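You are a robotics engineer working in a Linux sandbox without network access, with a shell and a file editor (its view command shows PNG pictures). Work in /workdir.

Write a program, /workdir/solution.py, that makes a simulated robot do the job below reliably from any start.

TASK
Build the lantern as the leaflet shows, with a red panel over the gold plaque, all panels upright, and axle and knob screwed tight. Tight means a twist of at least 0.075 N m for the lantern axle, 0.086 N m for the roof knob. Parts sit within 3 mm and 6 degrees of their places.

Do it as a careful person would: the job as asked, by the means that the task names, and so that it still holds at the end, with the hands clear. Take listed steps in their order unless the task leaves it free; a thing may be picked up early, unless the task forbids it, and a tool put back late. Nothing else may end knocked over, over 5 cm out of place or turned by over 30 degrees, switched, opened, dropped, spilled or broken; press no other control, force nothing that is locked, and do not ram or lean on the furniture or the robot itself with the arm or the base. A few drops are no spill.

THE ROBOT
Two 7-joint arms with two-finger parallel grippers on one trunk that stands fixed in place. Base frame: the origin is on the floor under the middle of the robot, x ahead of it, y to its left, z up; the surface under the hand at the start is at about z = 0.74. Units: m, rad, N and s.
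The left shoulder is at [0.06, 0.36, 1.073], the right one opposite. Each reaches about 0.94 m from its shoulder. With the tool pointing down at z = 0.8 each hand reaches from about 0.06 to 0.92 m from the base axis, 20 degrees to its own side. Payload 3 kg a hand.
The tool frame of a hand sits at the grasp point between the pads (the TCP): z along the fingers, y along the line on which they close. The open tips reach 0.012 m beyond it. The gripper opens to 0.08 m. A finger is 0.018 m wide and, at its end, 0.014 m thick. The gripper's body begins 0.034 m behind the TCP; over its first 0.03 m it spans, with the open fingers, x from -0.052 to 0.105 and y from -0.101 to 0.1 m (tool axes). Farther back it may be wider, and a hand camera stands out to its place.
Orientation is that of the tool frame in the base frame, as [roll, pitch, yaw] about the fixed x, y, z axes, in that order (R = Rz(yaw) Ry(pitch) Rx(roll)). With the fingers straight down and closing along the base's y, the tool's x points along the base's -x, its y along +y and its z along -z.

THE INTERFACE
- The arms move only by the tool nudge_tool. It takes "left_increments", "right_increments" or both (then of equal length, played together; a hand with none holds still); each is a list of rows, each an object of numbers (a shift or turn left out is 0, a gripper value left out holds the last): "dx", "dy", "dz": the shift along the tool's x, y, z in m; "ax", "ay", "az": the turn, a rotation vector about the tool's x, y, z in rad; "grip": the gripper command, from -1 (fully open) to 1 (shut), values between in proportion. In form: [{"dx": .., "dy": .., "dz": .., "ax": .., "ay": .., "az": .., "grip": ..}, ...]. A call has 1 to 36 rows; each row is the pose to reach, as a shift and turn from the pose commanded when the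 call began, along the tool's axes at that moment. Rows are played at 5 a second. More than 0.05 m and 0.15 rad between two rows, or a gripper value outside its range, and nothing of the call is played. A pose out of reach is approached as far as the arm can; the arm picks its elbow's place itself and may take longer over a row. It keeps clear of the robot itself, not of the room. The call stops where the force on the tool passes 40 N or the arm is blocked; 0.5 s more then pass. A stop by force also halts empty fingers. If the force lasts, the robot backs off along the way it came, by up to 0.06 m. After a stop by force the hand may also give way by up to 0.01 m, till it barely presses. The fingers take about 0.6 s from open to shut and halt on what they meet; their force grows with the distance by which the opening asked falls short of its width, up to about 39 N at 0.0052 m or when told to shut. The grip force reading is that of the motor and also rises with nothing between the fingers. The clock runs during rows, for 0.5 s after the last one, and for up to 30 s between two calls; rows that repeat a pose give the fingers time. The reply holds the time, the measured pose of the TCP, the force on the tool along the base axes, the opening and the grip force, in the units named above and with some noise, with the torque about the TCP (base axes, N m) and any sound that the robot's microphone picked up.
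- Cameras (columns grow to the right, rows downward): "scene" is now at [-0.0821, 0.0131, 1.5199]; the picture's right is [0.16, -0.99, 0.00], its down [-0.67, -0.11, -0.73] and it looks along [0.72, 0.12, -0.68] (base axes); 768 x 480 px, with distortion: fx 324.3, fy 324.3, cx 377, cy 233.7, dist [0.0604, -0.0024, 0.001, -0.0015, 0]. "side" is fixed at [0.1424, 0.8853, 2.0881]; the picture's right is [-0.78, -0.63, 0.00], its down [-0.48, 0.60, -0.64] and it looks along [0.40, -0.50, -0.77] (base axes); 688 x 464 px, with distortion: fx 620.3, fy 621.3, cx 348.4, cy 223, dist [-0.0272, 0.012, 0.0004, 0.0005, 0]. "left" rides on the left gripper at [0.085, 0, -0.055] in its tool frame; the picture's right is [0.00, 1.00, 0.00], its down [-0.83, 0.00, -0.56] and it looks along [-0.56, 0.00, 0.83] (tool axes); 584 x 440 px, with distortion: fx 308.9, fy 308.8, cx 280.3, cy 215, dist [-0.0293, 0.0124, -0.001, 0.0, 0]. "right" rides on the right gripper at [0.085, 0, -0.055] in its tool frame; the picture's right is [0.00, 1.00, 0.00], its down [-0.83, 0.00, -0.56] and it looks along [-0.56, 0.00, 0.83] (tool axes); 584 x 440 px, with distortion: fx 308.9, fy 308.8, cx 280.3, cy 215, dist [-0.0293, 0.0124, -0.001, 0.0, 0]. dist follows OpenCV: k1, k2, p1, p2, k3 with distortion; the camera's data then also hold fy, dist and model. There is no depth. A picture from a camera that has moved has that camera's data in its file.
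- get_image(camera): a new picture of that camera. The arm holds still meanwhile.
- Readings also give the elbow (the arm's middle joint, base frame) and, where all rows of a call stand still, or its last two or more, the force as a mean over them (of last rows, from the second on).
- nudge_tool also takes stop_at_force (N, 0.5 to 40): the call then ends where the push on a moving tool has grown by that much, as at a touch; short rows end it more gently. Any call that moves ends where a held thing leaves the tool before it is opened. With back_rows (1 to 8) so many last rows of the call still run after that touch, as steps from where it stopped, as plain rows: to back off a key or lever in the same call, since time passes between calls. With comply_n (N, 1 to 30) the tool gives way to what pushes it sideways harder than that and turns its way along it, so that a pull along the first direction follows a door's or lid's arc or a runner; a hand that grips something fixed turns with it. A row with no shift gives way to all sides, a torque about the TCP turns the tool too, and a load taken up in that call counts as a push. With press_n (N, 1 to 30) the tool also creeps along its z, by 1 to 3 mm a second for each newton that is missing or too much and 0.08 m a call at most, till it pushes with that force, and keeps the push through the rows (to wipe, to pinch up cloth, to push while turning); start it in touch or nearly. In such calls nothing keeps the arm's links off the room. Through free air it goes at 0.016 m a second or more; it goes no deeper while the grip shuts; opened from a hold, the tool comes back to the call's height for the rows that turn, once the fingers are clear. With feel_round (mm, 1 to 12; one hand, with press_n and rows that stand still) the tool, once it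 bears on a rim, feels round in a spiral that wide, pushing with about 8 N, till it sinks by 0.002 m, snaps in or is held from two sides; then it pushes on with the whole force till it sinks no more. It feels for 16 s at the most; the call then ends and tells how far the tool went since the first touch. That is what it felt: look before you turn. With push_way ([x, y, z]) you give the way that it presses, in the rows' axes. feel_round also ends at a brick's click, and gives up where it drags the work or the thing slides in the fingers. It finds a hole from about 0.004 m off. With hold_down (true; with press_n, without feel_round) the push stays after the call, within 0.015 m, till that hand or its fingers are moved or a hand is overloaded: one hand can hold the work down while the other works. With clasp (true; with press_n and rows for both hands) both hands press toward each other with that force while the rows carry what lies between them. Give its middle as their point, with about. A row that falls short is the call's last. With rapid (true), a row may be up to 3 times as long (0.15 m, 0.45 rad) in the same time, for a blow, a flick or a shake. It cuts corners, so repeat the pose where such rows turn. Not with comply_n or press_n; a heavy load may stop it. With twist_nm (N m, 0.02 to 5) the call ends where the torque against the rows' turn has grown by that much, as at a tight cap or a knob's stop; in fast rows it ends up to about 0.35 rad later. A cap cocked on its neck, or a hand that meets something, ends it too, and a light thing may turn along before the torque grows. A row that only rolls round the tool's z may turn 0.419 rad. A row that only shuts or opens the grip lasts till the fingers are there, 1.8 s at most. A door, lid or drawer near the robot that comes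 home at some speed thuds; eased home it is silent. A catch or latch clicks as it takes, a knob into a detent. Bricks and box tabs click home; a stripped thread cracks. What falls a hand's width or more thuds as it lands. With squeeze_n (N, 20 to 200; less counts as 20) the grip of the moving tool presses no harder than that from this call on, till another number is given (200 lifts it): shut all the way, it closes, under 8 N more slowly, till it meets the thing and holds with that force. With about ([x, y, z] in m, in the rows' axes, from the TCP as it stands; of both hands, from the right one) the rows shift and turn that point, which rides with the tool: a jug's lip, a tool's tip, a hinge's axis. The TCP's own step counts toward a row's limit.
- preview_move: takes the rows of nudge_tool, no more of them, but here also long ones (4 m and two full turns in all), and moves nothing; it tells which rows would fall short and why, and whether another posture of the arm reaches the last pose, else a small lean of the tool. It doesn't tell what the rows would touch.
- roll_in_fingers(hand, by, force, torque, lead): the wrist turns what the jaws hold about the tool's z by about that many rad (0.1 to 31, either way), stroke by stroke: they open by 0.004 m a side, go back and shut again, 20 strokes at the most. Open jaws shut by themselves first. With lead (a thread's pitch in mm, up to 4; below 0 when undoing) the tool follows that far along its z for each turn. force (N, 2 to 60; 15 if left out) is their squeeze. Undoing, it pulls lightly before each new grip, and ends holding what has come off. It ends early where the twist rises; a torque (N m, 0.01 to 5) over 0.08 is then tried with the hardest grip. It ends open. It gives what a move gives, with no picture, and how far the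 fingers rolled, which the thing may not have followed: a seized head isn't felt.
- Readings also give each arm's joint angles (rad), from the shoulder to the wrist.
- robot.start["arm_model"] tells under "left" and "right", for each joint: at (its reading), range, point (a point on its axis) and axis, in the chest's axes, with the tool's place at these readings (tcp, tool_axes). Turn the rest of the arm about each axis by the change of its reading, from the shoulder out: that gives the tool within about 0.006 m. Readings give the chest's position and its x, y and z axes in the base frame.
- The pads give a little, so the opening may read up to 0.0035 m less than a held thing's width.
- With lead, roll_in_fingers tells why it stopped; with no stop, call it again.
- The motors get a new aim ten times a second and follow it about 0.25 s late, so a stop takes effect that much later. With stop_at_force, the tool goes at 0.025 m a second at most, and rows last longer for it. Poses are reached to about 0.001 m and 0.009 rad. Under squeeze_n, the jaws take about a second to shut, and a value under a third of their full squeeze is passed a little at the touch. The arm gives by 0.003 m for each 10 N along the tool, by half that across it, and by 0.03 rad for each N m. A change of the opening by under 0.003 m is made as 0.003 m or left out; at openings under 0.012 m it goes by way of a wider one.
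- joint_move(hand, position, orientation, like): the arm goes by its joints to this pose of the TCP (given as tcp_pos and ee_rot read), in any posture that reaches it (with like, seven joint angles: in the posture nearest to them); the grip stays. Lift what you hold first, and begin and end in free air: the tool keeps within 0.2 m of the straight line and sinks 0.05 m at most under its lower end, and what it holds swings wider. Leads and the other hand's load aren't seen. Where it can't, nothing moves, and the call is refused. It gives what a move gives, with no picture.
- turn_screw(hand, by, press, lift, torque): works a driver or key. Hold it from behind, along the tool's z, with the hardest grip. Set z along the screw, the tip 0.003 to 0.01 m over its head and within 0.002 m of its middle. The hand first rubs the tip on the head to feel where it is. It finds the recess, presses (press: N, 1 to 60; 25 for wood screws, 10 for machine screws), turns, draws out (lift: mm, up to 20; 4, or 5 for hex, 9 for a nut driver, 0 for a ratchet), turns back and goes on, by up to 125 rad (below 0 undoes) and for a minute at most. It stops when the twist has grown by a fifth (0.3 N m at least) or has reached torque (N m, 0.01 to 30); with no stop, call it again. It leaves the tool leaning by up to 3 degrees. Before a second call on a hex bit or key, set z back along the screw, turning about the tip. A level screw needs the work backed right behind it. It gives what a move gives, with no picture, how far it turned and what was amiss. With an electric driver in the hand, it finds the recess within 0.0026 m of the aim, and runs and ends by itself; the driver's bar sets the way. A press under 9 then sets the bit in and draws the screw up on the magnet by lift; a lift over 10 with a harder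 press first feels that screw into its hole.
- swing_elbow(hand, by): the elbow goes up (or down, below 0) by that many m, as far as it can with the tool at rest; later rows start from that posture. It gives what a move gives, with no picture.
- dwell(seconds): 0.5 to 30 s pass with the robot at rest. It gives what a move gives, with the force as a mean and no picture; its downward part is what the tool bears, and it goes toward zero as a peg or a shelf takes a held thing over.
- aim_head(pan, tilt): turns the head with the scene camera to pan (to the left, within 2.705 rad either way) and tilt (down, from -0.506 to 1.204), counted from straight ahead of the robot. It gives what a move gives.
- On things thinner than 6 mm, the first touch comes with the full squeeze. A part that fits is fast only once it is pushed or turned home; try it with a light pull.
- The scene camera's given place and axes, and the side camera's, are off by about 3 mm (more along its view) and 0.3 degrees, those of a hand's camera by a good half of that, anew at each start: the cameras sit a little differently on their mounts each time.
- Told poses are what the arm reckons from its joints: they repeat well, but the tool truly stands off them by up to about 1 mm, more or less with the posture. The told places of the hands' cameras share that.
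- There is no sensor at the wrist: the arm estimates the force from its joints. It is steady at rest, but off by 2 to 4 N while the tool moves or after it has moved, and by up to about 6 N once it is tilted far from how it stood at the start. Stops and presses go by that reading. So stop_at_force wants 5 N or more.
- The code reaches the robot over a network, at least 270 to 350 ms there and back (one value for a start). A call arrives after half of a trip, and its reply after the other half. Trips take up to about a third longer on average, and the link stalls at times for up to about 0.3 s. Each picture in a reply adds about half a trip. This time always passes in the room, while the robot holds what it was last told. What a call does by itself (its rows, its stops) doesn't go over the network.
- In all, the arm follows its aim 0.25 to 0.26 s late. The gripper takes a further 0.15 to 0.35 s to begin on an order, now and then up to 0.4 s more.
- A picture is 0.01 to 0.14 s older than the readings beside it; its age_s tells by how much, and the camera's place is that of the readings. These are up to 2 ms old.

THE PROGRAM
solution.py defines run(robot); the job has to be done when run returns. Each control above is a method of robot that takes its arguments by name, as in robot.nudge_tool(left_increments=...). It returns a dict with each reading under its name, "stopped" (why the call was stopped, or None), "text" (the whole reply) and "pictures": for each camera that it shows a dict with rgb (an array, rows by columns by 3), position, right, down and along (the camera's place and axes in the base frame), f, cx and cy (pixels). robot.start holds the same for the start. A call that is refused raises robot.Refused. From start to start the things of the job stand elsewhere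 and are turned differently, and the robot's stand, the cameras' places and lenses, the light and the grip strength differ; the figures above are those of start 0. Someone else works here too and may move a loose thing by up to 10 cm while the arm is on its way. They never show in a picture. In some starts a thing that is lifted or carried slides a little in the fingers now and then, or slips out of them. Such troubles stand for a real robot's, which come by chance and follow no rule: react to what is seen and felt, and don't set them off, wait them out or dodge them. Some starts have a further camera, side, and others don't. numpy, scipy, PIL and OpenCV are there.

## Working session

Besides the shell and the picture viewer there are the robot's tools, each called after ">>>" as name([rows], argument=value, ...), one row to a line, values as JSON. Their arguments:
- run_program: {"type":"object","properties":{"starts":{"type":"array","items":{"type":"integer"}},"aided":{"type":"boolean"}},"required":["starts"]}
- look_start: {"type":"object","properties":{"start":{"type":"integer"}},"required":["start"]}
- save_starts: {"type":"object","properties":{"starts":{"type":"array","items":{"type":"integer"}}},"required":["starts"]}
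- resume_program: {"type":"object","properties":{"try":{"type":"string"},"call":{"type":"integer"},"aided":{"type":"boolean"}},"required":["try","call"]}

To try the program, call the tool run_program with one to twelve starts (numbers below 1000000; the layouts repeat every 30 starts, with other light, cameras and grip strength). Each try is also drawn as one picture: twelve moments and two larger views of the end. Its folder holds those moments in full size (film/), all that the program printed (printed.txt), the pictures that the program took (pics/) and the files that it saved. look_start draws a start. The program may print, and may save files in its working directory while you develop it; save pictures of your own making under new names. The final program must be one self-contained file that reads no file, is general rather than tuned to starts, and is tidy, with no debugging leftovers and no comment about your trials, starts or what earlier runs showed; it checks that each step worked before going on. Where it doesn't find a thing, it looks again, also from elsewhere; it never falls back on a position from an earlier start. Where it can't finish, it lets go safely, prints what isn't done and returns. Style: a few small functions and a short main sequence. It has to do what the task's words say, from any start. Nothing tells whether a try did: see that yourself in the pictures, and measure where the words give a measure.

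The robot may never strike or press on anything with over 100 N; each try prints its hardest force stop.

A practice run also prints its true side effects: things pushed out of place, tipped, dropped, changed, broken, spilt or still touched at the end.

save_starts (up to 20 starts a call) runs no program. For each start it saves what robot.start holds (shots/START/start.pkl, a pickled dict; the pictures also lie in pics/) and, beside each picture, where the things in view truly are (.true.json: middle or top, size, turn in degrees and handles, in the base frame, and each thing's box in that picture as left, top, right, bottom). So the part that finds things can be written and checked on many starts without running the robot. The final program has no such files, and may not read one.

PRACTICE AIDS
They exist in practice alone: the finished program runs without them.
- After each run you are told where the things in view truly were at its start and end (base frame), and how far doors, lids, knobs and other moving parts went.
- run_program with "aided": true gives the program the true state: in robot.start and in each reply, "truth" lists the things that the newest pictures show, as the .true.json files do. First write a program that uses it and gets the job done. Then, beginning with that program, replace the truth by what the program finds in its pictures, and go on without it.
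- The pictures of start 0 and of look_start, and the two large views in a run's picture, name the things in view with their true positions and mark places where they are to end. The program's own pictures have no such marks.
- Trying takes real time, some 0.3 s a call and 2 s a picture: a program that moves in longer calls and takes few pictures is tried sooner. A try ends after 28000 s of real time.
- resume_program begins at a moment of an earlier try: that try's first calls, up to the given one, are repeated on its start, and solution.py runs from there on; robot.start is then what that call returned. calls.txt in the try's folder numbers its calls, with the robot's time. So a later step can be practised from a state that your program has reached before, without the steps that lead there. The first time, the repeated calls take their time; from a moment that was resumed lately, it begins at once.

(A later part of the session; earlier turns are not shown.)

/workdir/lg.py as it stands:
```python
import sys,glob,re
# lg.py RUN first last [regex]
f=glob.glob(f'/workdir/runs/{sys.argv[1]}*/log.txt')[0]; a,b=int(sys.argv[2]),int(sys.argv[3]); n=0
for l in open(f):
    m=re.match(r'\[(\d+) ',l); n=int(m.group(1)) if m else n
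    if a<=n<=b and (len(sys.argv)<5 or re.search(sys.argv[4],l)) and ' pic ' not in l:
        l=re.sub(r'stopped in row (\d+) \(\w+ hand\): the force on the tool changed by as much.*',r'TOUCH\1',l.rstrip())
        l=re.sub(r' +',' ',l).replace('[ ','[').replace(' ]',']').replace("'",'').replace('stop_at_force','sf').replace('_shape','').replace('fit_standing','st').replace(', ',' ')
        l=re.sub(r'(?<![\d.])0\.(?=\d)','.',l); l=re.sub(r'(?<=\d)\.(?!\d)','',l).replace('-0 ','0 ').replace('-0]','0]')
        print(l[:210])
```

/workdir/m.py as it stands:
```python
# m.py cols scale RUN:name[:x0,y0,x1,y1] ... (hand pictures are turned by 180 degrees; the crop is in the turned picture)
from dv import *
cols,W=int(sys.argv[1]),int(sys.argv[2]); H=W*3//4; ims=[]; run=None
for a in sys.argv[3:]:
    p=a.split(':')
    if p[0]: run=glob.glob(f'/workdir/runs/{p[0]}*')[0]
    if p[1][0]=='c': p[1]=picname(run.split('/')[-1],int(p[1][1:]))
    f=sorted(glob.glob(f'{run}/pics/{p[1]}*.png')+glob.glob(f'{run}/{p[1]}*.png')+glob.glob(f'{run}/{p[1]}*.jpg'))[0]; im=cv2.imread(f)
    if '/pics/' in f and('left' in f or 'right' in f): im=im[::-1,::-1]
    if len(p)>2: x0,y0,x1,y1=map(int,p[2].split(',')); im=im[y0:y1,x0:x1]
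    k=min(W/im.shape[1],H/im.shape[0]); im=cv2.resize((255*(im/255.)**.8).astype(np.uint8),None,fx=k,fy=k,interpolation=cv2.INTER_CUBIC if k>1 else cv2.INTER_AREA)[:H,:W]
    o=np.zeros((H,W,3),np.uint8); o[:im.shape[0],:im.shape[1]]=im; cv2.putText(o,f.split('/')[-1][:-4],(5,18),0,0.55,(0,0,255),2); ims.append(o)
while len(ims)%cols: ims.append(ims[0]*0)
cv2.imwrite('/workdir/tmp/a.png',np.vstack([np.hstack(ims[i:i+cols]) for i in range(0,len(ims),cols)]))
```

View /workdir/runs/027_start70/film.png

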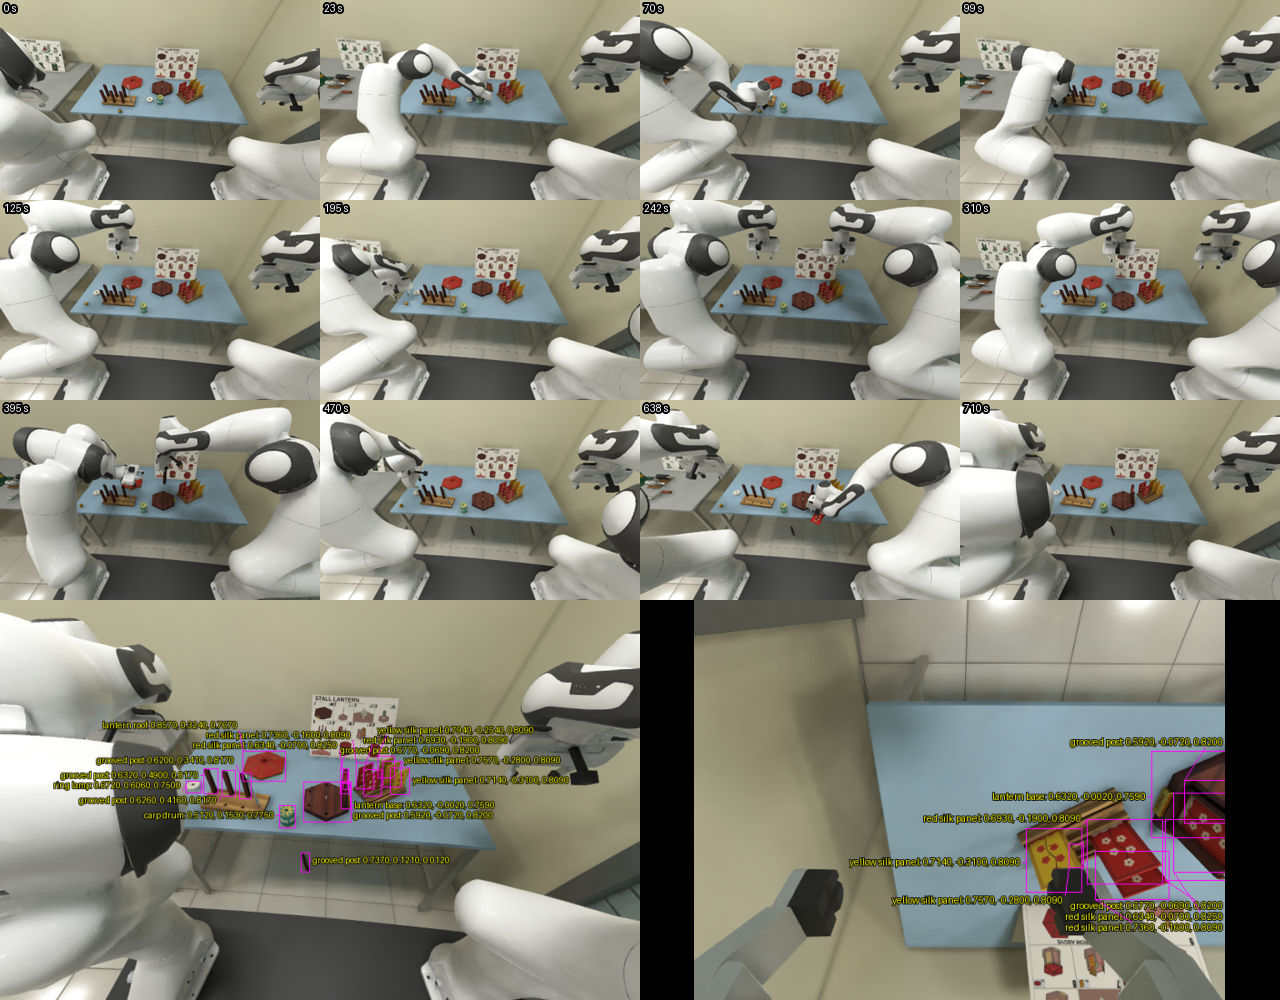

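```bash
cd /workdir && python lg.py 027_start70 132 160 'nudge|joint|> ' | cut -c1-170; grep -c leant runs/027_start7*/log.txt;  python lg.py 027_start70 248 268 'nudge|joint|> |fit_any_way \[| fit (st|see)' | cut -c1-150
```

```text
[132 338s] > hunt post 1
[132 338s] > fit_any_way post 1
[132 338s] fit <genexpr> post [.8254 .1737 .7511] d [.5 2.2 -1] [882 602 15] share .65
[132 338s] fit <genexpr> post [.825 .1739 .7511] d [.1 2.4 -1] [-500 -374 4] share .64
[132 338s] fit <genexpr> post [.8248 .1741 .7521] d [0 2.6 0] [-236 -197 9] share .64
[132 338s] fit <genexpr> post [.8252 .1738 .7513] d [.4 2.3 -.8] [39 5 10] share .63
[132 338s] fit <genexpr> post [.8252 .1738 .7513] d [.4 2.3 -.8] [324 205 13] share .63
[132 338s] fit <genexpr> post [.8252 .1738 .7521] d [.4 2.3 0] [569 377 17] share .65
[132 338s] fit <genexpr> post [.7099 .0925 .7498] d [-.8 .3 -2.2] [-1 0 1] share .85
[132 338s] fit <genexpr> post [.7098 .0924 .7497] d [-.9 .2 -2.3] [-274 -189 1] share .84
[132 338s] fit <genexpr> post [.7099 .0924 .7498] d [-.8 .2 -2.2] [-573 -398 1] share .85
[132 338s] fit <genexpr> post [.7099 .0925 .7498] d [-.8 .3 -2.2] [859 598 2] share .85
[132 338s] fit <genexpr> post [.7099 .0925 .7498] d [-.8 .3 -2.2] [572 399 1] share .85
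[132 338s] fit <genexpr> post [.71 .0925 .7499] d [-.7 .3 -2.1] [278 194 1] share .85
[132 338s] fit <genexpr> post [.8254 .1737 .7511] d [-.9 .3 -.7] [643 428 17] share .65
[132 338s] fit <genexpr> post [.8253 .1736 .7522] d [-1.1 .2 .3] [-196 -172 9] share .53
[132 338s] fit <genexpr> post [.8251 .1739 .7514] d [-1.2 .5 -.4] [-487 -367 9] share .63
[132 338s] fit <genexpr> post [.825 .1741 .752] d [-1.4 .7 .1] [-198 -169 15] share .64
[132 338s] fit <genexpr> post [.8252 .1738 .7512] d [-1.1 .4 -.6] [82 33 15] share .63
[132 338s] fit <genexpr> post [.8253 .1738 .7518] d [-1.1 .4 0] [341 214 17] share .65
[132 338s] fit <genexpr> post [.7099 .0925 .7498] d [-1.9 -2.2 -2.2] [-242 -170 6] share .85
[132 338s] fit <genexpr> post [.7099 .0925 .7498] d [-1.9 -2.2 -2.2] [-530 -368 6] share .85
[132 338s] fit <genexpr> post [.7097 .0926 .7487] d [-2.1 -2.1 -3.3] [-452 -317 3] share .61
[132 338s] fit <genexpr> post [.71 .0925 .75] d [-1.7 -2.1 -2] [601 414 6] share .85
[132 338s] fit <genexpr> post [.71 .0925 .75] d [-1.8 -2.1 -2] [321 220 6] share .85
[132 338s] fit <genexpr> post [.71 .0925 .7499] d [-1.8 -2.1 -2.1] [42 27 6] share .85
[132 338s] > take post 1 left
[133 355s] nudge l 23 [.7677 .1326 .8845] F [-.2 2.3 .1] o .0418 .0
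[134 357s] nudge l 4 [.7675 .1324 .8096] F [-1.1 -1.9 .5] o .0418 .0
[136 361s] nudge l 2 {sf: 10} [.7681 .1332 .7525] F [-1.4 -.3 3.6] o .0418 .5
[138 363s] nudge l 1 [.7686 .1334 .7523] F [-.6 -1.5 7.9] o .0414 .1
[139 364s] nudge l 1 [.7685 .1334 .7523] F [1.4 1.7 11.8] o .0418 .0
[140 365s] nudge l 1 [.7683 .1333 .7524] F [.9 .4 16.1] o .0418 .0
[141 366s] nudge l 1 {squeeze_n: 200} [.7673 .1336 .7524] F [-2.7 2.4 16.4] o .0226 40.9
[141 366s] > hand_over left
[142 375s] nudge l 31 [.5988 .082 1.0284] F [-3.7 .9 2.6] o .0226 40.7
[143 379s] nudge r 16 [.6007 .079 1.1461] F [.4 .5 .2] o .0422 .2
[144 379s] > fit_any_way post 1
[144 379s] fit <genexpr> post [.6016 .0794 .9577] d [3 1 .2] [13 -52 -155] share .43
[144 379s] fit <genexpr> post [.6008 .0794 .9572] d [2.2 1 -.2] [3 -7 2] share .40
[144 379s] fit <genexpr> post [.6006 .0794 .9572] d [2 1 -.2] [3 1 80] share .46
[144 379s] fit <genexpr> post [.6008 .0793 .9574] d [2.2 .9 -.1] [4 -9 3] share .44
[144 379s] fit <genexpr> post [.6004 .0792 .9575] d [1.8 .8 .1] [6 11 117] share .66
[144 379s] fit <genexpr> post [.6006 .0792 .9575] d [2 .8 .1] [4 -9 -54] share .59
[144 379s] > take post 1 right
[145 383s] nudge r 6 [.6016 .0804 1.1408] F [-.2 -.3 .2] o .0422 .0
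[147 386s] nudge r 2 {sf: 10} [.6018 .0802 1.0846] F [-.2 .6 .1] o .0422 .1
[149 389s] nudge r 1 {squeeze_n: 200} [.6007 .0809 1.0849] F [-2.6 .3 .5] o .0237 41.7
[150 390s] nudge l 1 [.5992 .0821 1.029] F [-3.3 .1 2.4] o .0418 .2
[151 392s] nudge l 2 [.5991 .1611 1.0286] F [-5.4 .3 1.8] o .0418 .1
[152 395s] nudge r 13 [.6021 .0004 1.0845] F [-.2 -.3 -.1] o .0237 41.1
[153 400s] nudge l 20 [.4196 .5013 1.1192] F [.9 -2.6 .3] o .0418 .0
[154 402s] nudge r 6 [.6019 .0007 1.085] F [.1 .5 -.6] o .0237 40.3
[155 404s] nudge r 4 [.5992 -.0194 1.0479] F [.5 .3 .9] o .0359 .1 heard: thud
[156 406s] nudge r 1 {squeeze_n: 200} [.5994 -.0193 1.0479] F [.8 .3 .7] o .0 31.8 heard: thud thud thud
[156 406s] > recover
[157 407s] nudge l 1 [.4198 .501 1.1192] F [-1.8 -1.2 .4] o .0566 .1
[158 408s] nudge l 2 [.4198 .5012 1.1696] F [-.2 -.4 -.2] o .0566 .1
[159 410s] nudge l 4 [.4205 .4996 1.1189] F [-.3 -1.5 .5] o .0566 .0
runs/027_start70/log.txt:1
runs/027_start71/log.txt:3
runs/027_start72/log.txt:0
runs/027_start73/log.txt:0
[248 631s] > hunt red panel 1
[248 631s] > fit_any_way red panel 1
[248 631s] fit <genexpr> panel [.414 -.094 .7415] d [.3 .8 -.5] [4 7 -8] share .88
[248 631s] fit <genexpr> panel [.5263 -.144 .7406] d [-.1 -.1 -1.4] [3 7 -8] share .90
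[248 631s] fit <genexpr> panel [.414 -.094 .7415] d [1.7 .9 -1.4] [16 18 6] share .88
[248 631s] fit <genexpr> panel [.5263 -.144 .7406] d [2 1.6 -4.1] [14 17 5] share .90
[248 631s] fit_any_way [.4702 -.1189 .741] [-.91 .41 .01] .9
[248 631s] > take red panel 1 right
[249 638s] nudge r 14 [.4691 -.119 .7906] F [.6 .5 1.9] o .0799 .0
[251 642s] nudge r 2 {sf: 10} [.471 -.1189 .7524] F [-.1 .1 .8] o .0799 .1 TOUCH2
[253 645s] nudge r 1 {squeeze_n: 20} [.4711 -.1187 .7527] F [-.6 -.1 .1] o .0744 17.1
[253 645s] > hand_over right
[254 651s] nudge r 29 [.5993 -.0799 .9795] F [.5 3.1 1.4] o .0744 17.1
[255 656s] nudge l 16 [.5997 -.0701 1.0923] F [-1.1 -1.0 -.7] o .0233 .0
[256 656s] > fit_any_way red panel 1
[256 656s] fit <genexpr> panel [.5983 -.072 .919] d [-.9 -1.7 -.8] [-18 0 -22] share .60
[256 656s] fit_any_way [.5984 -.0706 .9805] [0 .03 1] .58
[256 656s] > take red panel 1 left
[257 659s] nudge l 4 [.5984 -.069 1.0867] F [-.6 -1.6 .1] o .0233 .1
[259 663s] nudge l 2 {sf: 10} [.5981 -.0692 1.032] F [-.4 .2 2.3] o .0233 .0
[261 665s] nudge l 1 {squeeze_n: 200} [.5982 -.0688 1.0321] F [-.3 .9 1.3] o .0052 41.6
[262 666s] nudge r 1 [.5991 -.0792 .9792] F [.1 3.4 1.6] o .0799 .1
[263 667s] nudge r 2 [.5985 -.1591 .9797] F [-.4 3.3 1.8] o .0799 .1
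[264 671s] nudge l 13 [.598 .0107 1.0315] F [-.9 -3.7 .0] o .0052 40.9
[265 676s] nudge r 21 [.4214 -.5013 1.1205] F [-.3 1.1 1.4] o .0799 .2
[266 682s] joint r 0 {position: [.4214 -.5013 1.1205] orientation: [-3.136 .0009999999999998899 3.141185307179586] like: [-.569 -.314 .0 2.559 .0 .895
[267 686s] nudge l 13 [.6343 -.0714 1.0224] F [-.1 -1.1 3.8] o .0052 41.1
[268 686s] fit see_held panel [.6345 -.071 .9094] d [0 0 .5] [-1 1 8] share .58
[268 686s] fit see_held panel [.6338 -.0709 .9101] d [-.7 0 1.2] [0 1 9] share .59
[268 686s] fit see_lantern <lambda> [.6304 .0035 .7401] d [-.5 1 .1] [0 0 -7] share .66
```

```bash
cd /workdir && grep -h leant runs/027_start70/log.txt | cut -c1-300; python lg.py 027_start70 160 166 'nudge|joint' | cut -c1-250; sed -n '150,166p' runs/027_start70/calls.txt | cut -c1-150; grep -h '> ' runs/027_start70/log.txt | wc -l; grep -n 'leant' runs/02[3-6]*/log.txt | cut -c1-200
```

```text
[39 99s] nudge l 2 {'stop_at_force': 6} [0.5412, 0.6311, 0.7579] F [-0.9, -0.8, 1.1] o 0.0252 40.8 stopped in row 2 (left hand): the force on the tool changed by as much as was asked; the commanded pose now lies on the  the left forearm leant on something, up to 15 N
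[161 414s] nudge r 1 [.5994 -.0194 1.0479] F [.5 .0 .8] o .0152 .1
[162 415s] nudge r 2 [.5992 -.0198 1.0982] F [.7 -.1 -.4] o .0152 .1
[163 419s] nudge r 15 [.4195 -.5001 1.1209] F [.2 .2 .2] o .0152 .0
[164 423s] nudge l 10 [.6595 .2799 1.1195] F [-.3 2.0 1.9] o .0795 .0
[165 427s] nudge r 12 [.6607 -.1995 1.1186] F [.8 .1 -.4] o .0799 .1
150 390.5 s nudge_tool
151 391.8 s nudge_tool
152 395.2 s nudge_tool
153 400.1 s nudge_tool
154 402.2 s nudge_tool
155 403.9 s nudge_tool
156 405.5 s nudge_tool
157 406.8 s nudge_tool
158 408.0 s nudge_tool
159 409.7 s nudge_tool
160 412.7 s dwell
161 414.2 s nudge_tool
162 415.4 s nudge_tool
163 419.3 s nudge_tool
164 422.8 s nudge_tool
165 426.8 s nudge_tool
166 427.1 s get_image
158
```

```bash
cd /workdir && python lg.py 027_start70 26 44 'nudge|joint|> |plan|knob \[' | cut -c1-170; python m.py 2 800 027_start70:film/02 :film/03
```

```text
[26 62s] nudge l 1 [.6719 .6058 .7541] F [-1.3 -.8 1.6] o .0703 .0
[27 63s] nudge l 2 [.6717 .6063 .8245] F [-2.2 -1.1 -1.0] o .0703 .0
[27 63s] > lay_down left
[27 63s] > lay_down right
[28 70s] nudge l 29 [.4697 .3192 .8252] F [-2.3 -1.4 -.1] o .0799 .0
[29 70s] knob [.4732 .331 .7522] [.79 .61 0] share .75
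[29 70s] > stand_up knob
[29 70s] plan knob left [-.004 0 .013] .025 twists .70 .67 stretch .317 .433 cost .9 .9 lean .40 [.536 .618 .7522] .0s
[29 70s] > take knob left
[30 78s] nudge l 32 [.4828 .3391 .8095] F [-2.0 -1.8 -1.4] o .0422 .2
[32 82s] nudge l 2 {sf: 10} [.4832 .3387 .7559] F [-.8 -.4 .1] o .0422 .1
[34 84s] nudge l 1 [.483 .3374 .7575] F [-1.8 -2.2 -.4] o .0422 .1
[35 85s] nudge l 1 {squeeze_n: 200} [.4827 .3372 .758] F [1.5 .3 .0] o .0252 40.9
[36 93s] nudge l 35 [.5512 .6132 .8892] F [.2 -1.9 .9] o .0252 40.8
[37 96s] nudge l 8 [.541 .6304 .7762] F [.7 .1 -1.2] o .0252 41.0
[39 99s] nudge l 2 {sf: 6} [.5412 .6311 .7579] F [-.9 -.8 1.1] o .0252 40.8 TOUCH2
[40 100s] nudge l 1 [.5412 .6312 .7579] F [-1.1 -.4 .6] o .0411 .1
[41 101s] nudge l 2 [.5403 .6297 .8277] F [-.1 -3.3 -.1] o .0411 .2
[42 105s] nudge l 14 [.5642 .6487 .8278] F [-1.2 -.7 3.0] o .0799 .0
[43 105s] knob [.5331 .6211 .7522] [.4 .92 0] share .73
[43 105s] > stand_up knob
[43 105s] plan knob left [-.004 0 .013] .025 twists .64 -.01 stretch .627 .477 cost 2.3 .9 lean .84 [.596 .678 .7425] .1s
[43 105s] > take knob left
[44 108s] nudge l 12 [.5489 .6375 .9323] F [-2.3 .3 2.1] o .0429 .1 left hand out of reach approached as far as the arm can: row 8 (row 8: joint 1 at its end (1 is at the
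[44 108s] > recover
```

View /workdir/tmp/a.png

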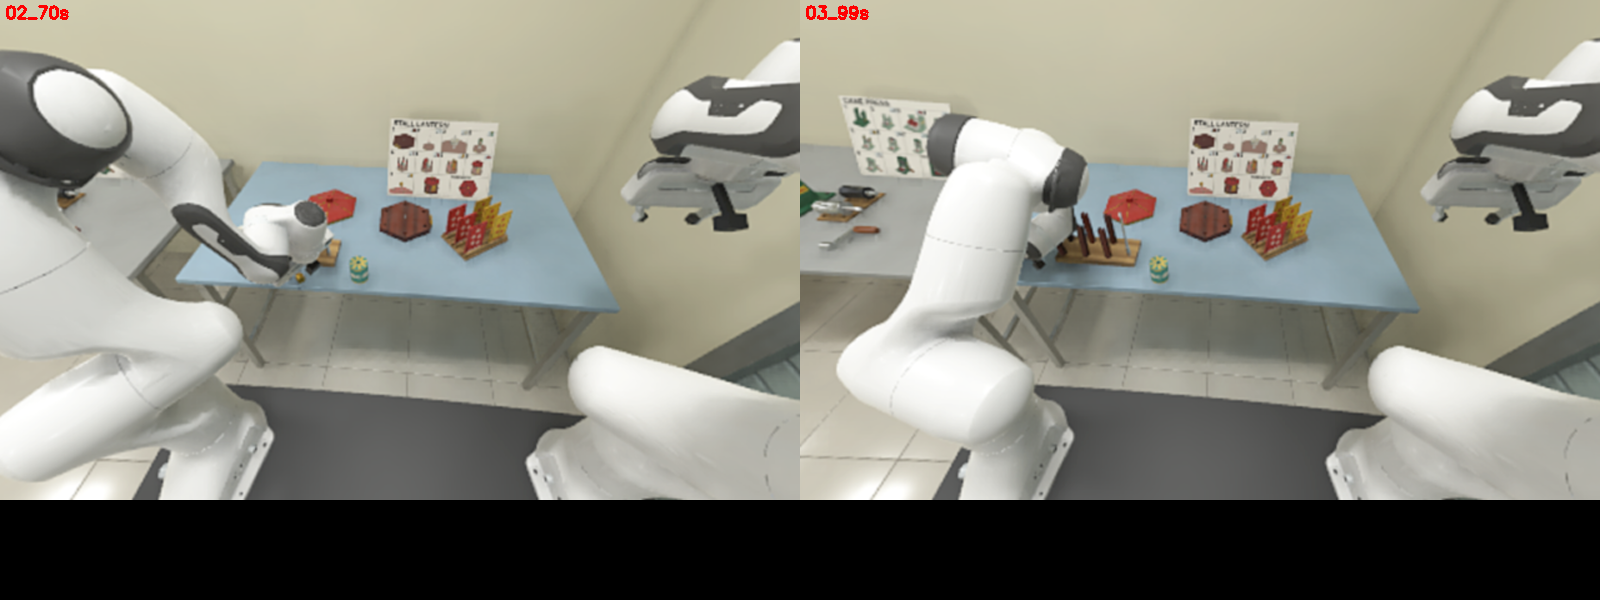

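```bash
cd /workdir && wc -l src/*.py && cat src/a_head.py src/c_view.py src/d_models.py
```

```text
  105 src/a_head.py
   96 src/c_view.py
  149 src/d_models.py
  141 src/e_search.py
  148 src/f_hand.py
  182 src/g_scene.py
  221 src/h_look.py
  231 src/i_handle.py
  131 src/j_steps.py
   70 src/k_main.py
   93 src/z_dev.py
 1567 total
"""Builds the stall lantern: axle, lamp, drum, posts, red and yellow panels, roof, knob."""
import copy
from contextlib import suppress
from functools import partial

import cv2
import numpy as np
from scipy.spatial.transform import Rotation

X, Y, Z = np.eye(3)
PI = np.pi


class Trouble(Exception):
    """A step can't be finished."""


class OutOfReach(Trouble):
    """No hand gets at a thing."""


def turn(vector):
    return Rotation.from_rotvec(vector).as_matrix()


def rotvec(matrix):
    return Rotation.from_matrix(matrix).as_rotvec()


def heading(angle):
    angle = np.asarray(angle, float)
    return np.stack([np.cos(angle), np.sin(angle), 0 * angle], -1)


def bearing(vector):
    return np.arctan2(vector[1], vector[0])


def wrap(angle, period=2 * PI):
    return (angle + period / 2) % period - period / 2


def norm(vector):
    return np.linalg.norm(vector, axis=-1)


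def unit(vector):
    return vector / np.maximum(norm(vector), 1e-9)[..., None]


def at(point, z):
    return np.array([point[0], point[1], z])


class Pose:
    """A place p and axes R."""

    def __init__(self, p, R=np.eye(3)):
        self.p, self.R = np.array(p, float), R

    def __matmul__(self, other):
        if isinstance(other, Pose):
            return Pose(self @ other.p, self.R @ other.R)
        return np.asarray(other) @ self.R.T + self.p

    def inverse(self):
        return Pose(-self.p @ self.R, self.R.T)

    def shifted(self, vector):
        return Pose(self.p + vector, self.R)

    @property
    def yaw(self):
        return bearing(self.R[:, 0])


class Grip(Pose):
    """The tool's pose in a part's frame, the width that the fingers meet there, and the grip's drawback."""

    def __init__(self, p, R, width, cost=0):
        super().__init__(p, R)
        self.width, self.cost, self.opening = width, cost, min(width + 0.018, 0.08)


def standing(point, yaw=0.0):
    return Pose(point, turn(yaw * Z))


def down(yaw, lean=0.0):
    """Axes of a tool that points down; at yaw 0 its camera is on the robot's side, and lean raises the camera."""
    return turn(yaw * Z) @ turn((PI + lean) * Y)


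def between(first, last, part):
    return Pose(first.p + part * (last.p - first.p), first.R @ turn(part * rotvec(first.R.T @ last.R)))


TABLE = 0.74
SIXTHS = np.arange(6) * PI / 3
ROUND = np.arange(24) * PI / 12
SOCKET = 0.0853  # from the middle of the base
LEAD = 0.0015  # of both threads
AXLE_TOP = 0.2095  # over the table, as are all heights on the lantern


# ---------------------------------------------------------------- pictures

class View:
    """A picture with its camera; colours are logarithms, so shade is an offset."""

    def __init__(self, picture, shift=(0, 0, 0)):
        self.camera = Pose(picture["position"], np.array([picture[k] for k in ("right", "down", "along")]).T)
        self.camera = self.camera @ Pose(shift)
        self.focal = np.array([picture["f"], picture.get("fy", picture["f"])])
        self.centre = np.array([picture["cx"], picture["cy"]])
        self.dist = picture.get("dist", np.zeros(5))
        self.colour = np.log(cv2.GaussianBlur(picture["rgb"].astype(np.float32), (0, 0), 0.7) + 12)
        self.free = np.ones(self.colour.shape[:2], np.float32)

    def project(self, points):
        local = self.camera.inverse() @ points
        xy = np.clip(local[..., :2] / np.maximum(local[..., 2:], 1e-3), -1.6, 1.6)
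        x, y, r2 = xy[..., 0], xy[..., 1], (xy ** 2).sum(-1)
        k1, k2, p1, p2, k3 = self.dist
        xy = xy * (1 + r2 * (k1 + r2 * (k2 + r2 * k3)))[..., None]
        xy += np.stack([2 * p1 * x * y + p2 * (r2 + 2 * x * x), p1 * (r2 + 2 * y * y) + 2 * p2 * x * y], -1)
        return xy * self.focal + self.centre

    def without(self, *bodies):
        """The same view, less what these convex bodies cover."""
        other = copy.copy(self)
        other.free = self.free.copy()
        for points in bodies:
            cv2.fillConvexPoly(other.free, cv2.convexHull(self.project(points).round().astype(np.int32)), 0)
        return other


def sample(image, pixels):
    pixels = pixels.astype(np.float32)
    return cv2.remap(image, pixels[..., 0], pixels[..., 1], cv2.INTER_LINEAR)


def find_edges(view, points, tangents, contrast, reach):
    """For points on a model's edges: the normal in the picture, the edge's offset along it, its strength.

    contrast weighs the three colours so that they rise toward the right of the tangent; zeros take any edge.
    """
    pixels = view.project(points)
    along = unit(view.project(points + 1e-4 * tangents) - pixels)
    normal = along[:, ::-1] * [-1, 1]
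    steps = np.arange(-reach - 1.5, reach + 1.6, 0.5)
    line = pixels[:, None] + steps[:, None] * normal[:, None]
    profile = sum(sample(view.colour, line + side * along[:, None]) for side in (-1, 0, 1)) / 3
    rise = (profile[:, 4:] - profile[:, :-4]) / 2
    rise = np.where(contrast.any(1)[:, None], np.einsum("nsc,nc->ns", rise, contrast), norm(rise) / 1.7)
    peak = (rise[:, 1:-1] >= rise[:, :-2]) & (rise[:, 1:-1] >= rise[:, 2:])
    merit = peak * np.sqrt(rise[:, 1:-1].clip(0)) * np.exp(-0.5 * (steps[3:-3] / reach) ** 2)
    best, rows = merit.argmax(1) + 1, np.arange(len(points))
    before, top, after = (rise[rows, best + k] for k in (-1, 0, 1))
    between = np.clip(0.25 * (before - after) / np.minimum(before - 2 * top + after, -1e-6), -0.5, 0.5)
    seen = sample(view.free, line[:, [0, len(steps) // 2, -1]]).min(1) > 0.99
    return normal, steps[2:-2][best] + between, np.clip(top / 0.06 - 0.3, 0, 1) * (merit.max(1) > 0) * seen, seen


def fit(views, shape, pose, spread, frame=None, start=0, reaches=(12, 8, 5, 3, 2, 2)):
    """Moves a thing till its shape's edges lie on the pictures' edges; gives its pose and the share that do.

    spread is how far it may shift along and turn about the axes of frame.
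    """
    frame, spread, value = frame or Pose(pose.p), np.array(spread, float), np.zeros(6) + start
    inner = frame.inverse() @ pose

    def moved(x):
        return frame @ Pose(x[:3] * spread[:3], turn(x[3:] * spread[3:])) @ inner

    for reach in reaches:
        now, near = moved(value), [moved(value + step) for step in np.eye(6) / 100]
        rows, hits, count = [], 0, 0
        for view in views:
            points, tangents, contrast = map(np.concatenate, zip(*shape(now.inverse() @ view.camera.p)))
            normal, gap, weight, seen = find_edges(view, now @ points, tangents @ now.R.T, contrast, reach)
            slopes = (view.project(np.array([other @ points for other in near])) - view.project(now @ points)) * 100
            rows.append(np.c_[(slopes * normal).sum(2).T, gap, weight])
            hits, count = hits + weight[abs(gap) < 1.2].sum(), count + seen.sum()
        rows = np.vstack(rows)
        slopes, gap, weight, step = rows[:, :6], rows[:, 6], rows[:, 7], np.zeros(6)
        for scale in (0.6, 0.4, 0.25, 0.2):
            trust = weight / (1 + ((gap - slopes @ step) / (scale * reach)) ** 2) ** 2 / 2
            step = np.linalg.solve((slopes.T * trust) @ slopes + np.eye(6), (slopes.T * trust) @ gap - value)
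        value = value + step
    return moved(value), hits / max(count, 0.4 * len(rows))


def best_fit(views, shape, pose, spread, frame=None):
    """The best of fits begun all over the spread."""
    starts = [np.zeros(6)] + [s * step for step, size in zip(np.eye(6), spread) for s in (1, -1) if size]
    tries = [fit(views, shape, pose, spread, frame, start) for start in starts]
    found, _ = max(tries, key=lambda result: result[1])
    return max(tries[0], fit(views, shape, found, spread, frame, reaches=(3, 2, 2)), key=lambda result: result[1])


# ---------------------------------------------------------------- shapes: the edges that a camera at eye sees

LIGHTER, BLUER, REDDER, ANY = np.ones(3) / 3, np.array([-0.6, 0, 0.6]), np.array([0.6, -0.6, 0]), np.zeros(3)
GOLDEN = np.array([0, 0.6, -0.6])


def edge(first, last, count, contrast=ANY):
    """Samples of a straight edge: points, tangents and contrast."""
    first, last = np.array(first, float), np.array(last, float)
    points = first + ((np.arange(count) + 1) / (count + 1))[:, None] * (last - first)
    return points, np.tile(unit(last - first), (count, 1)), np.tile(contrast, (count, 1))


def arc(radius, z, count, contrast=ANY, first=0.0, last=2 * PI):
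    """Samples of a level circle; seen from above, contrast rises outward."""
    angle = first + (np.arange(count) + 0.5) / count * (last - first)
    return radius * heading(angle) + z * Z, heading(angle + PI / 2), np.tile(contrast, (count, 1))


def ring(radius, z, sides=16, first=0.0):
    return radius * heading(first + np.arange(sides) * 2 * PI / sides) + z * Z


def outline(corners, count, contrast=ANY):
    return [edge(a, b, count, contrast) for a, b in zip(corners, np.roll(corners, -1, 0))]


def half_seen(eye, radius):
    return np.arccos(min(radius / norm(eye[:2]), 1))


def flanks(eye, radius, low, high, count, contrast=ANY):
    """The two outlines of an upright cylinder."""
    left, right = (radius * heading(bearing(eye) + s * half_seen(eye, radius)) for s in (-1, 1))
    return [edge(left + high * Z, left + low * Z, count, contrast), edge(right + low * Z, right + high * Z, count, contrast)]


def near_rim(eye, radius, z, count, contrast=ANY):
    return arc(radius, z, count, contrast, bearing(eye) - half_seen(eye, radius), bearing(eye) + half_seen(eye, radius))


def far_rim(eye, radius, z, count, contrast=ANY):
    return arc(radius, z, count, contrast, bearing(eye) + half_seen(eye, radius), bearing(eye) - half_seen(eye, radius) + 2 * PI)


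def silhouette(eye, points, spacing, contrast):
    """The outline of the convex body that these points span."""
    ahead = unit(points.mean(0) - eye)
    right = unit(np.cross(ahead, (0.3, 0.5, 0.8)))
    rays = points - eye
    flat = np.c_[rays @ right, rays @ np.cross(ahead, right)] / (rays @ ahead)[:, None]
    corners = points[cv2.convexHull(flat.astype(np.float32), clockwise=True, returnPoints=False)[:, 0]]
    return [edge(a, b, 1 + int(norm(b - a) / spacing), contrast) for a, b in zip(corners, np.roll(corners, -1, 0))]


def box(x, y, low, high):
    return np.array([(a * x, b * y, z) for z in (low, high) for a, b in ((1, 1), (-1, 1), (-1, -1), (1, -1))])


def base_shape(eye):
    sockets = [outline(ring(0.0102, 0.022, 3, a) + SOCKET * heading(a), 3, LIGHTER) for a in SIXTHS]
    return sum(sockets, outline(ring(0.1097, 0.022, 6), 12, BLUER))


def axle_shape(eye):
    return flanks(eye, 0.00375, 0.045, 0.185, 30) + flanks(eye, 0.0068, 0, 0.04, 8) + [
        near_rim(eye, 0.0068, 0, 5), arc(0.0031, 0.1875, 10), near_rim(eye, 0.00375, 0.1698, 4)]


def lamp_shape(eye):
    return flanks(eye, 0.027, 0, 0.02, 5) + [near_rim(eye, 0.027, 0, 16), far_rim(eye, 0.027, 0.0203, 20),
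                                             near_rim(eye, 0.027, 0.0203, 10), arc(0.0075, 0.0203, 12, LIGHTER)]


def drum_shape(eye):
    bands = [near_rim(eye, 0.0287, z, 14, s * GOLDEN) for z, s in ((0, -1), (0.005, 1), (0.0644, -1), (0.07, 1))]
    return bands + flanks(eye, 0.0287, 0.005, 0.064, 10) + [far_rim(eye, 0.0287, 0.07, 14)]


def post_shape(eye):
    parts = flanks(eye, 0.0116, 0.014, 0.13, 24, LIGHTER) + [near_rim(eye, 0.0116, 0.012, 8, LIGHTER)]
    from_above = eye[2] > 0.139 + 0.2 * norm(eye[:2])
    for groove in SIXTHS[::2]:
        ends, inner = (groove + 0.45, groove + 1.644), 0.0054 * heading(groove + PI / 3) + 0.139 * Z
        if from_above:
            parts += [arc(0.0108, 0.139, 5, ANY, *ends)] + [edge(inner, at(0.0108 * heading(a), 0.139), 3) for a in ends]
        for s in (1, -1):
            lip = 0.0116 * heading(groove + s * 0.244)
            if unit(eye[:2]) @ unit(lip[:2]) > 0.4:
                parts.append(edge(lip + 0.014 * Z, lip + 0.127 * Z, 12, s * LIGHTER))
    if not from_above:
        tenon = np.vstack([ring(0.0066, 0, 3), ring(0.0098, 0.002, 3), ring(0.0098, 0.012, 3)])
        parts += silhouette(eye, tenon, 0.0015, ANY) + flanks(eye, 0.0116, 0.128, 0.138, 8, LIGHTER)
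    return parts


def panel_shape(eye, contrast):
    corners = box(0.0375, 0.0025, 0, 0.123)
    ends = [edge(corners[4], corners[7], 4), edge(corners[5], corners[6], 4)]
    return silhouette(eye, corners, 0.004, contrast) + [ends[int(eye[0] < 0)]]


def panel_top_shape(eye):
    return [edge((-0.03, y, 0.123), (0.03, y, 0.123), 20) for y in (-0.0025, 0.0025)]


def roof_shape(eye):
    ribs = [edge(at(0.025 * heading(a), 0.033) + side, at(0.1 * heading(a), 0.0163) + side, 8, -s * REDDER)
            for a in SIXTHS for s in (1, -1) for side in [s * 0.0019 * heading(a + PI / 2)]]
    return ribs + outline(ring(0.1117, 0.0127, 6), 12, -REDDER) + [arc(0.0042, 0.055, 10, LIGHTER), arc(0.015, 0.055, 20)]


KNOB_BODY = np.vstack([ring(r, z, 24) for r, z in ((0.0122, 0), (0.0122, 0.0206), (0.0085, 0.0278), (0.0024, 0.033))])


def knob_shape(eye):
    return silhouette(eye, KNOB_BODY, 0.004, -GOLDEN)


def block_shape(eye):
    return outline(box(0.056, 0.1335, 0.02, 0.02)[:4], 20, BLUER)


def comb_shape(eye):
    return silhouette(eye, box(0.1, 0.069, 0, 0.008), 0.008, BLUER)


def tip_shape(eye, low):
    """The axle from this height up."""
    return flanks(eye, 0.00375, low, 0.185, 16) + [arc(0.0031, 0.1875, 10)]


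def group(*members):
    """One shape made of several, each given with its pose."""
    return lambda eye: [(pose @ points, tangents @ pose.R.T, contrast) for shape, pose in members
                        for points, tangents, contrast in shape(pose.inverse() @ eye)]


def pads_shape(eye):
    """The dark pads of the open fingers, in the tool frame."""
    parts = []
    for s in (1, -1):
        parts += [edge((0.0085, s * 0.0495, 0.0096), (0.0085, s * 0.0495, -0.0058), 16, -s * LIGHTER),
                  edge((0.0085, s * 0.0481, -0.0058), (-0.0081, s * 0.0481, -0.0058), 14, -s * LIGHTER),
                  edge((0.0085, s * 0.042, 0.0096), (0.0085, s * 0.0495, 0.0096), 8, -s * LIGHTER),
                  edge((-0.0081, s * 0.0481, -0.0058), (-0.0081, s * 0.042, -0.0058), 8, -s * LIGHTER)]
    return parts
```

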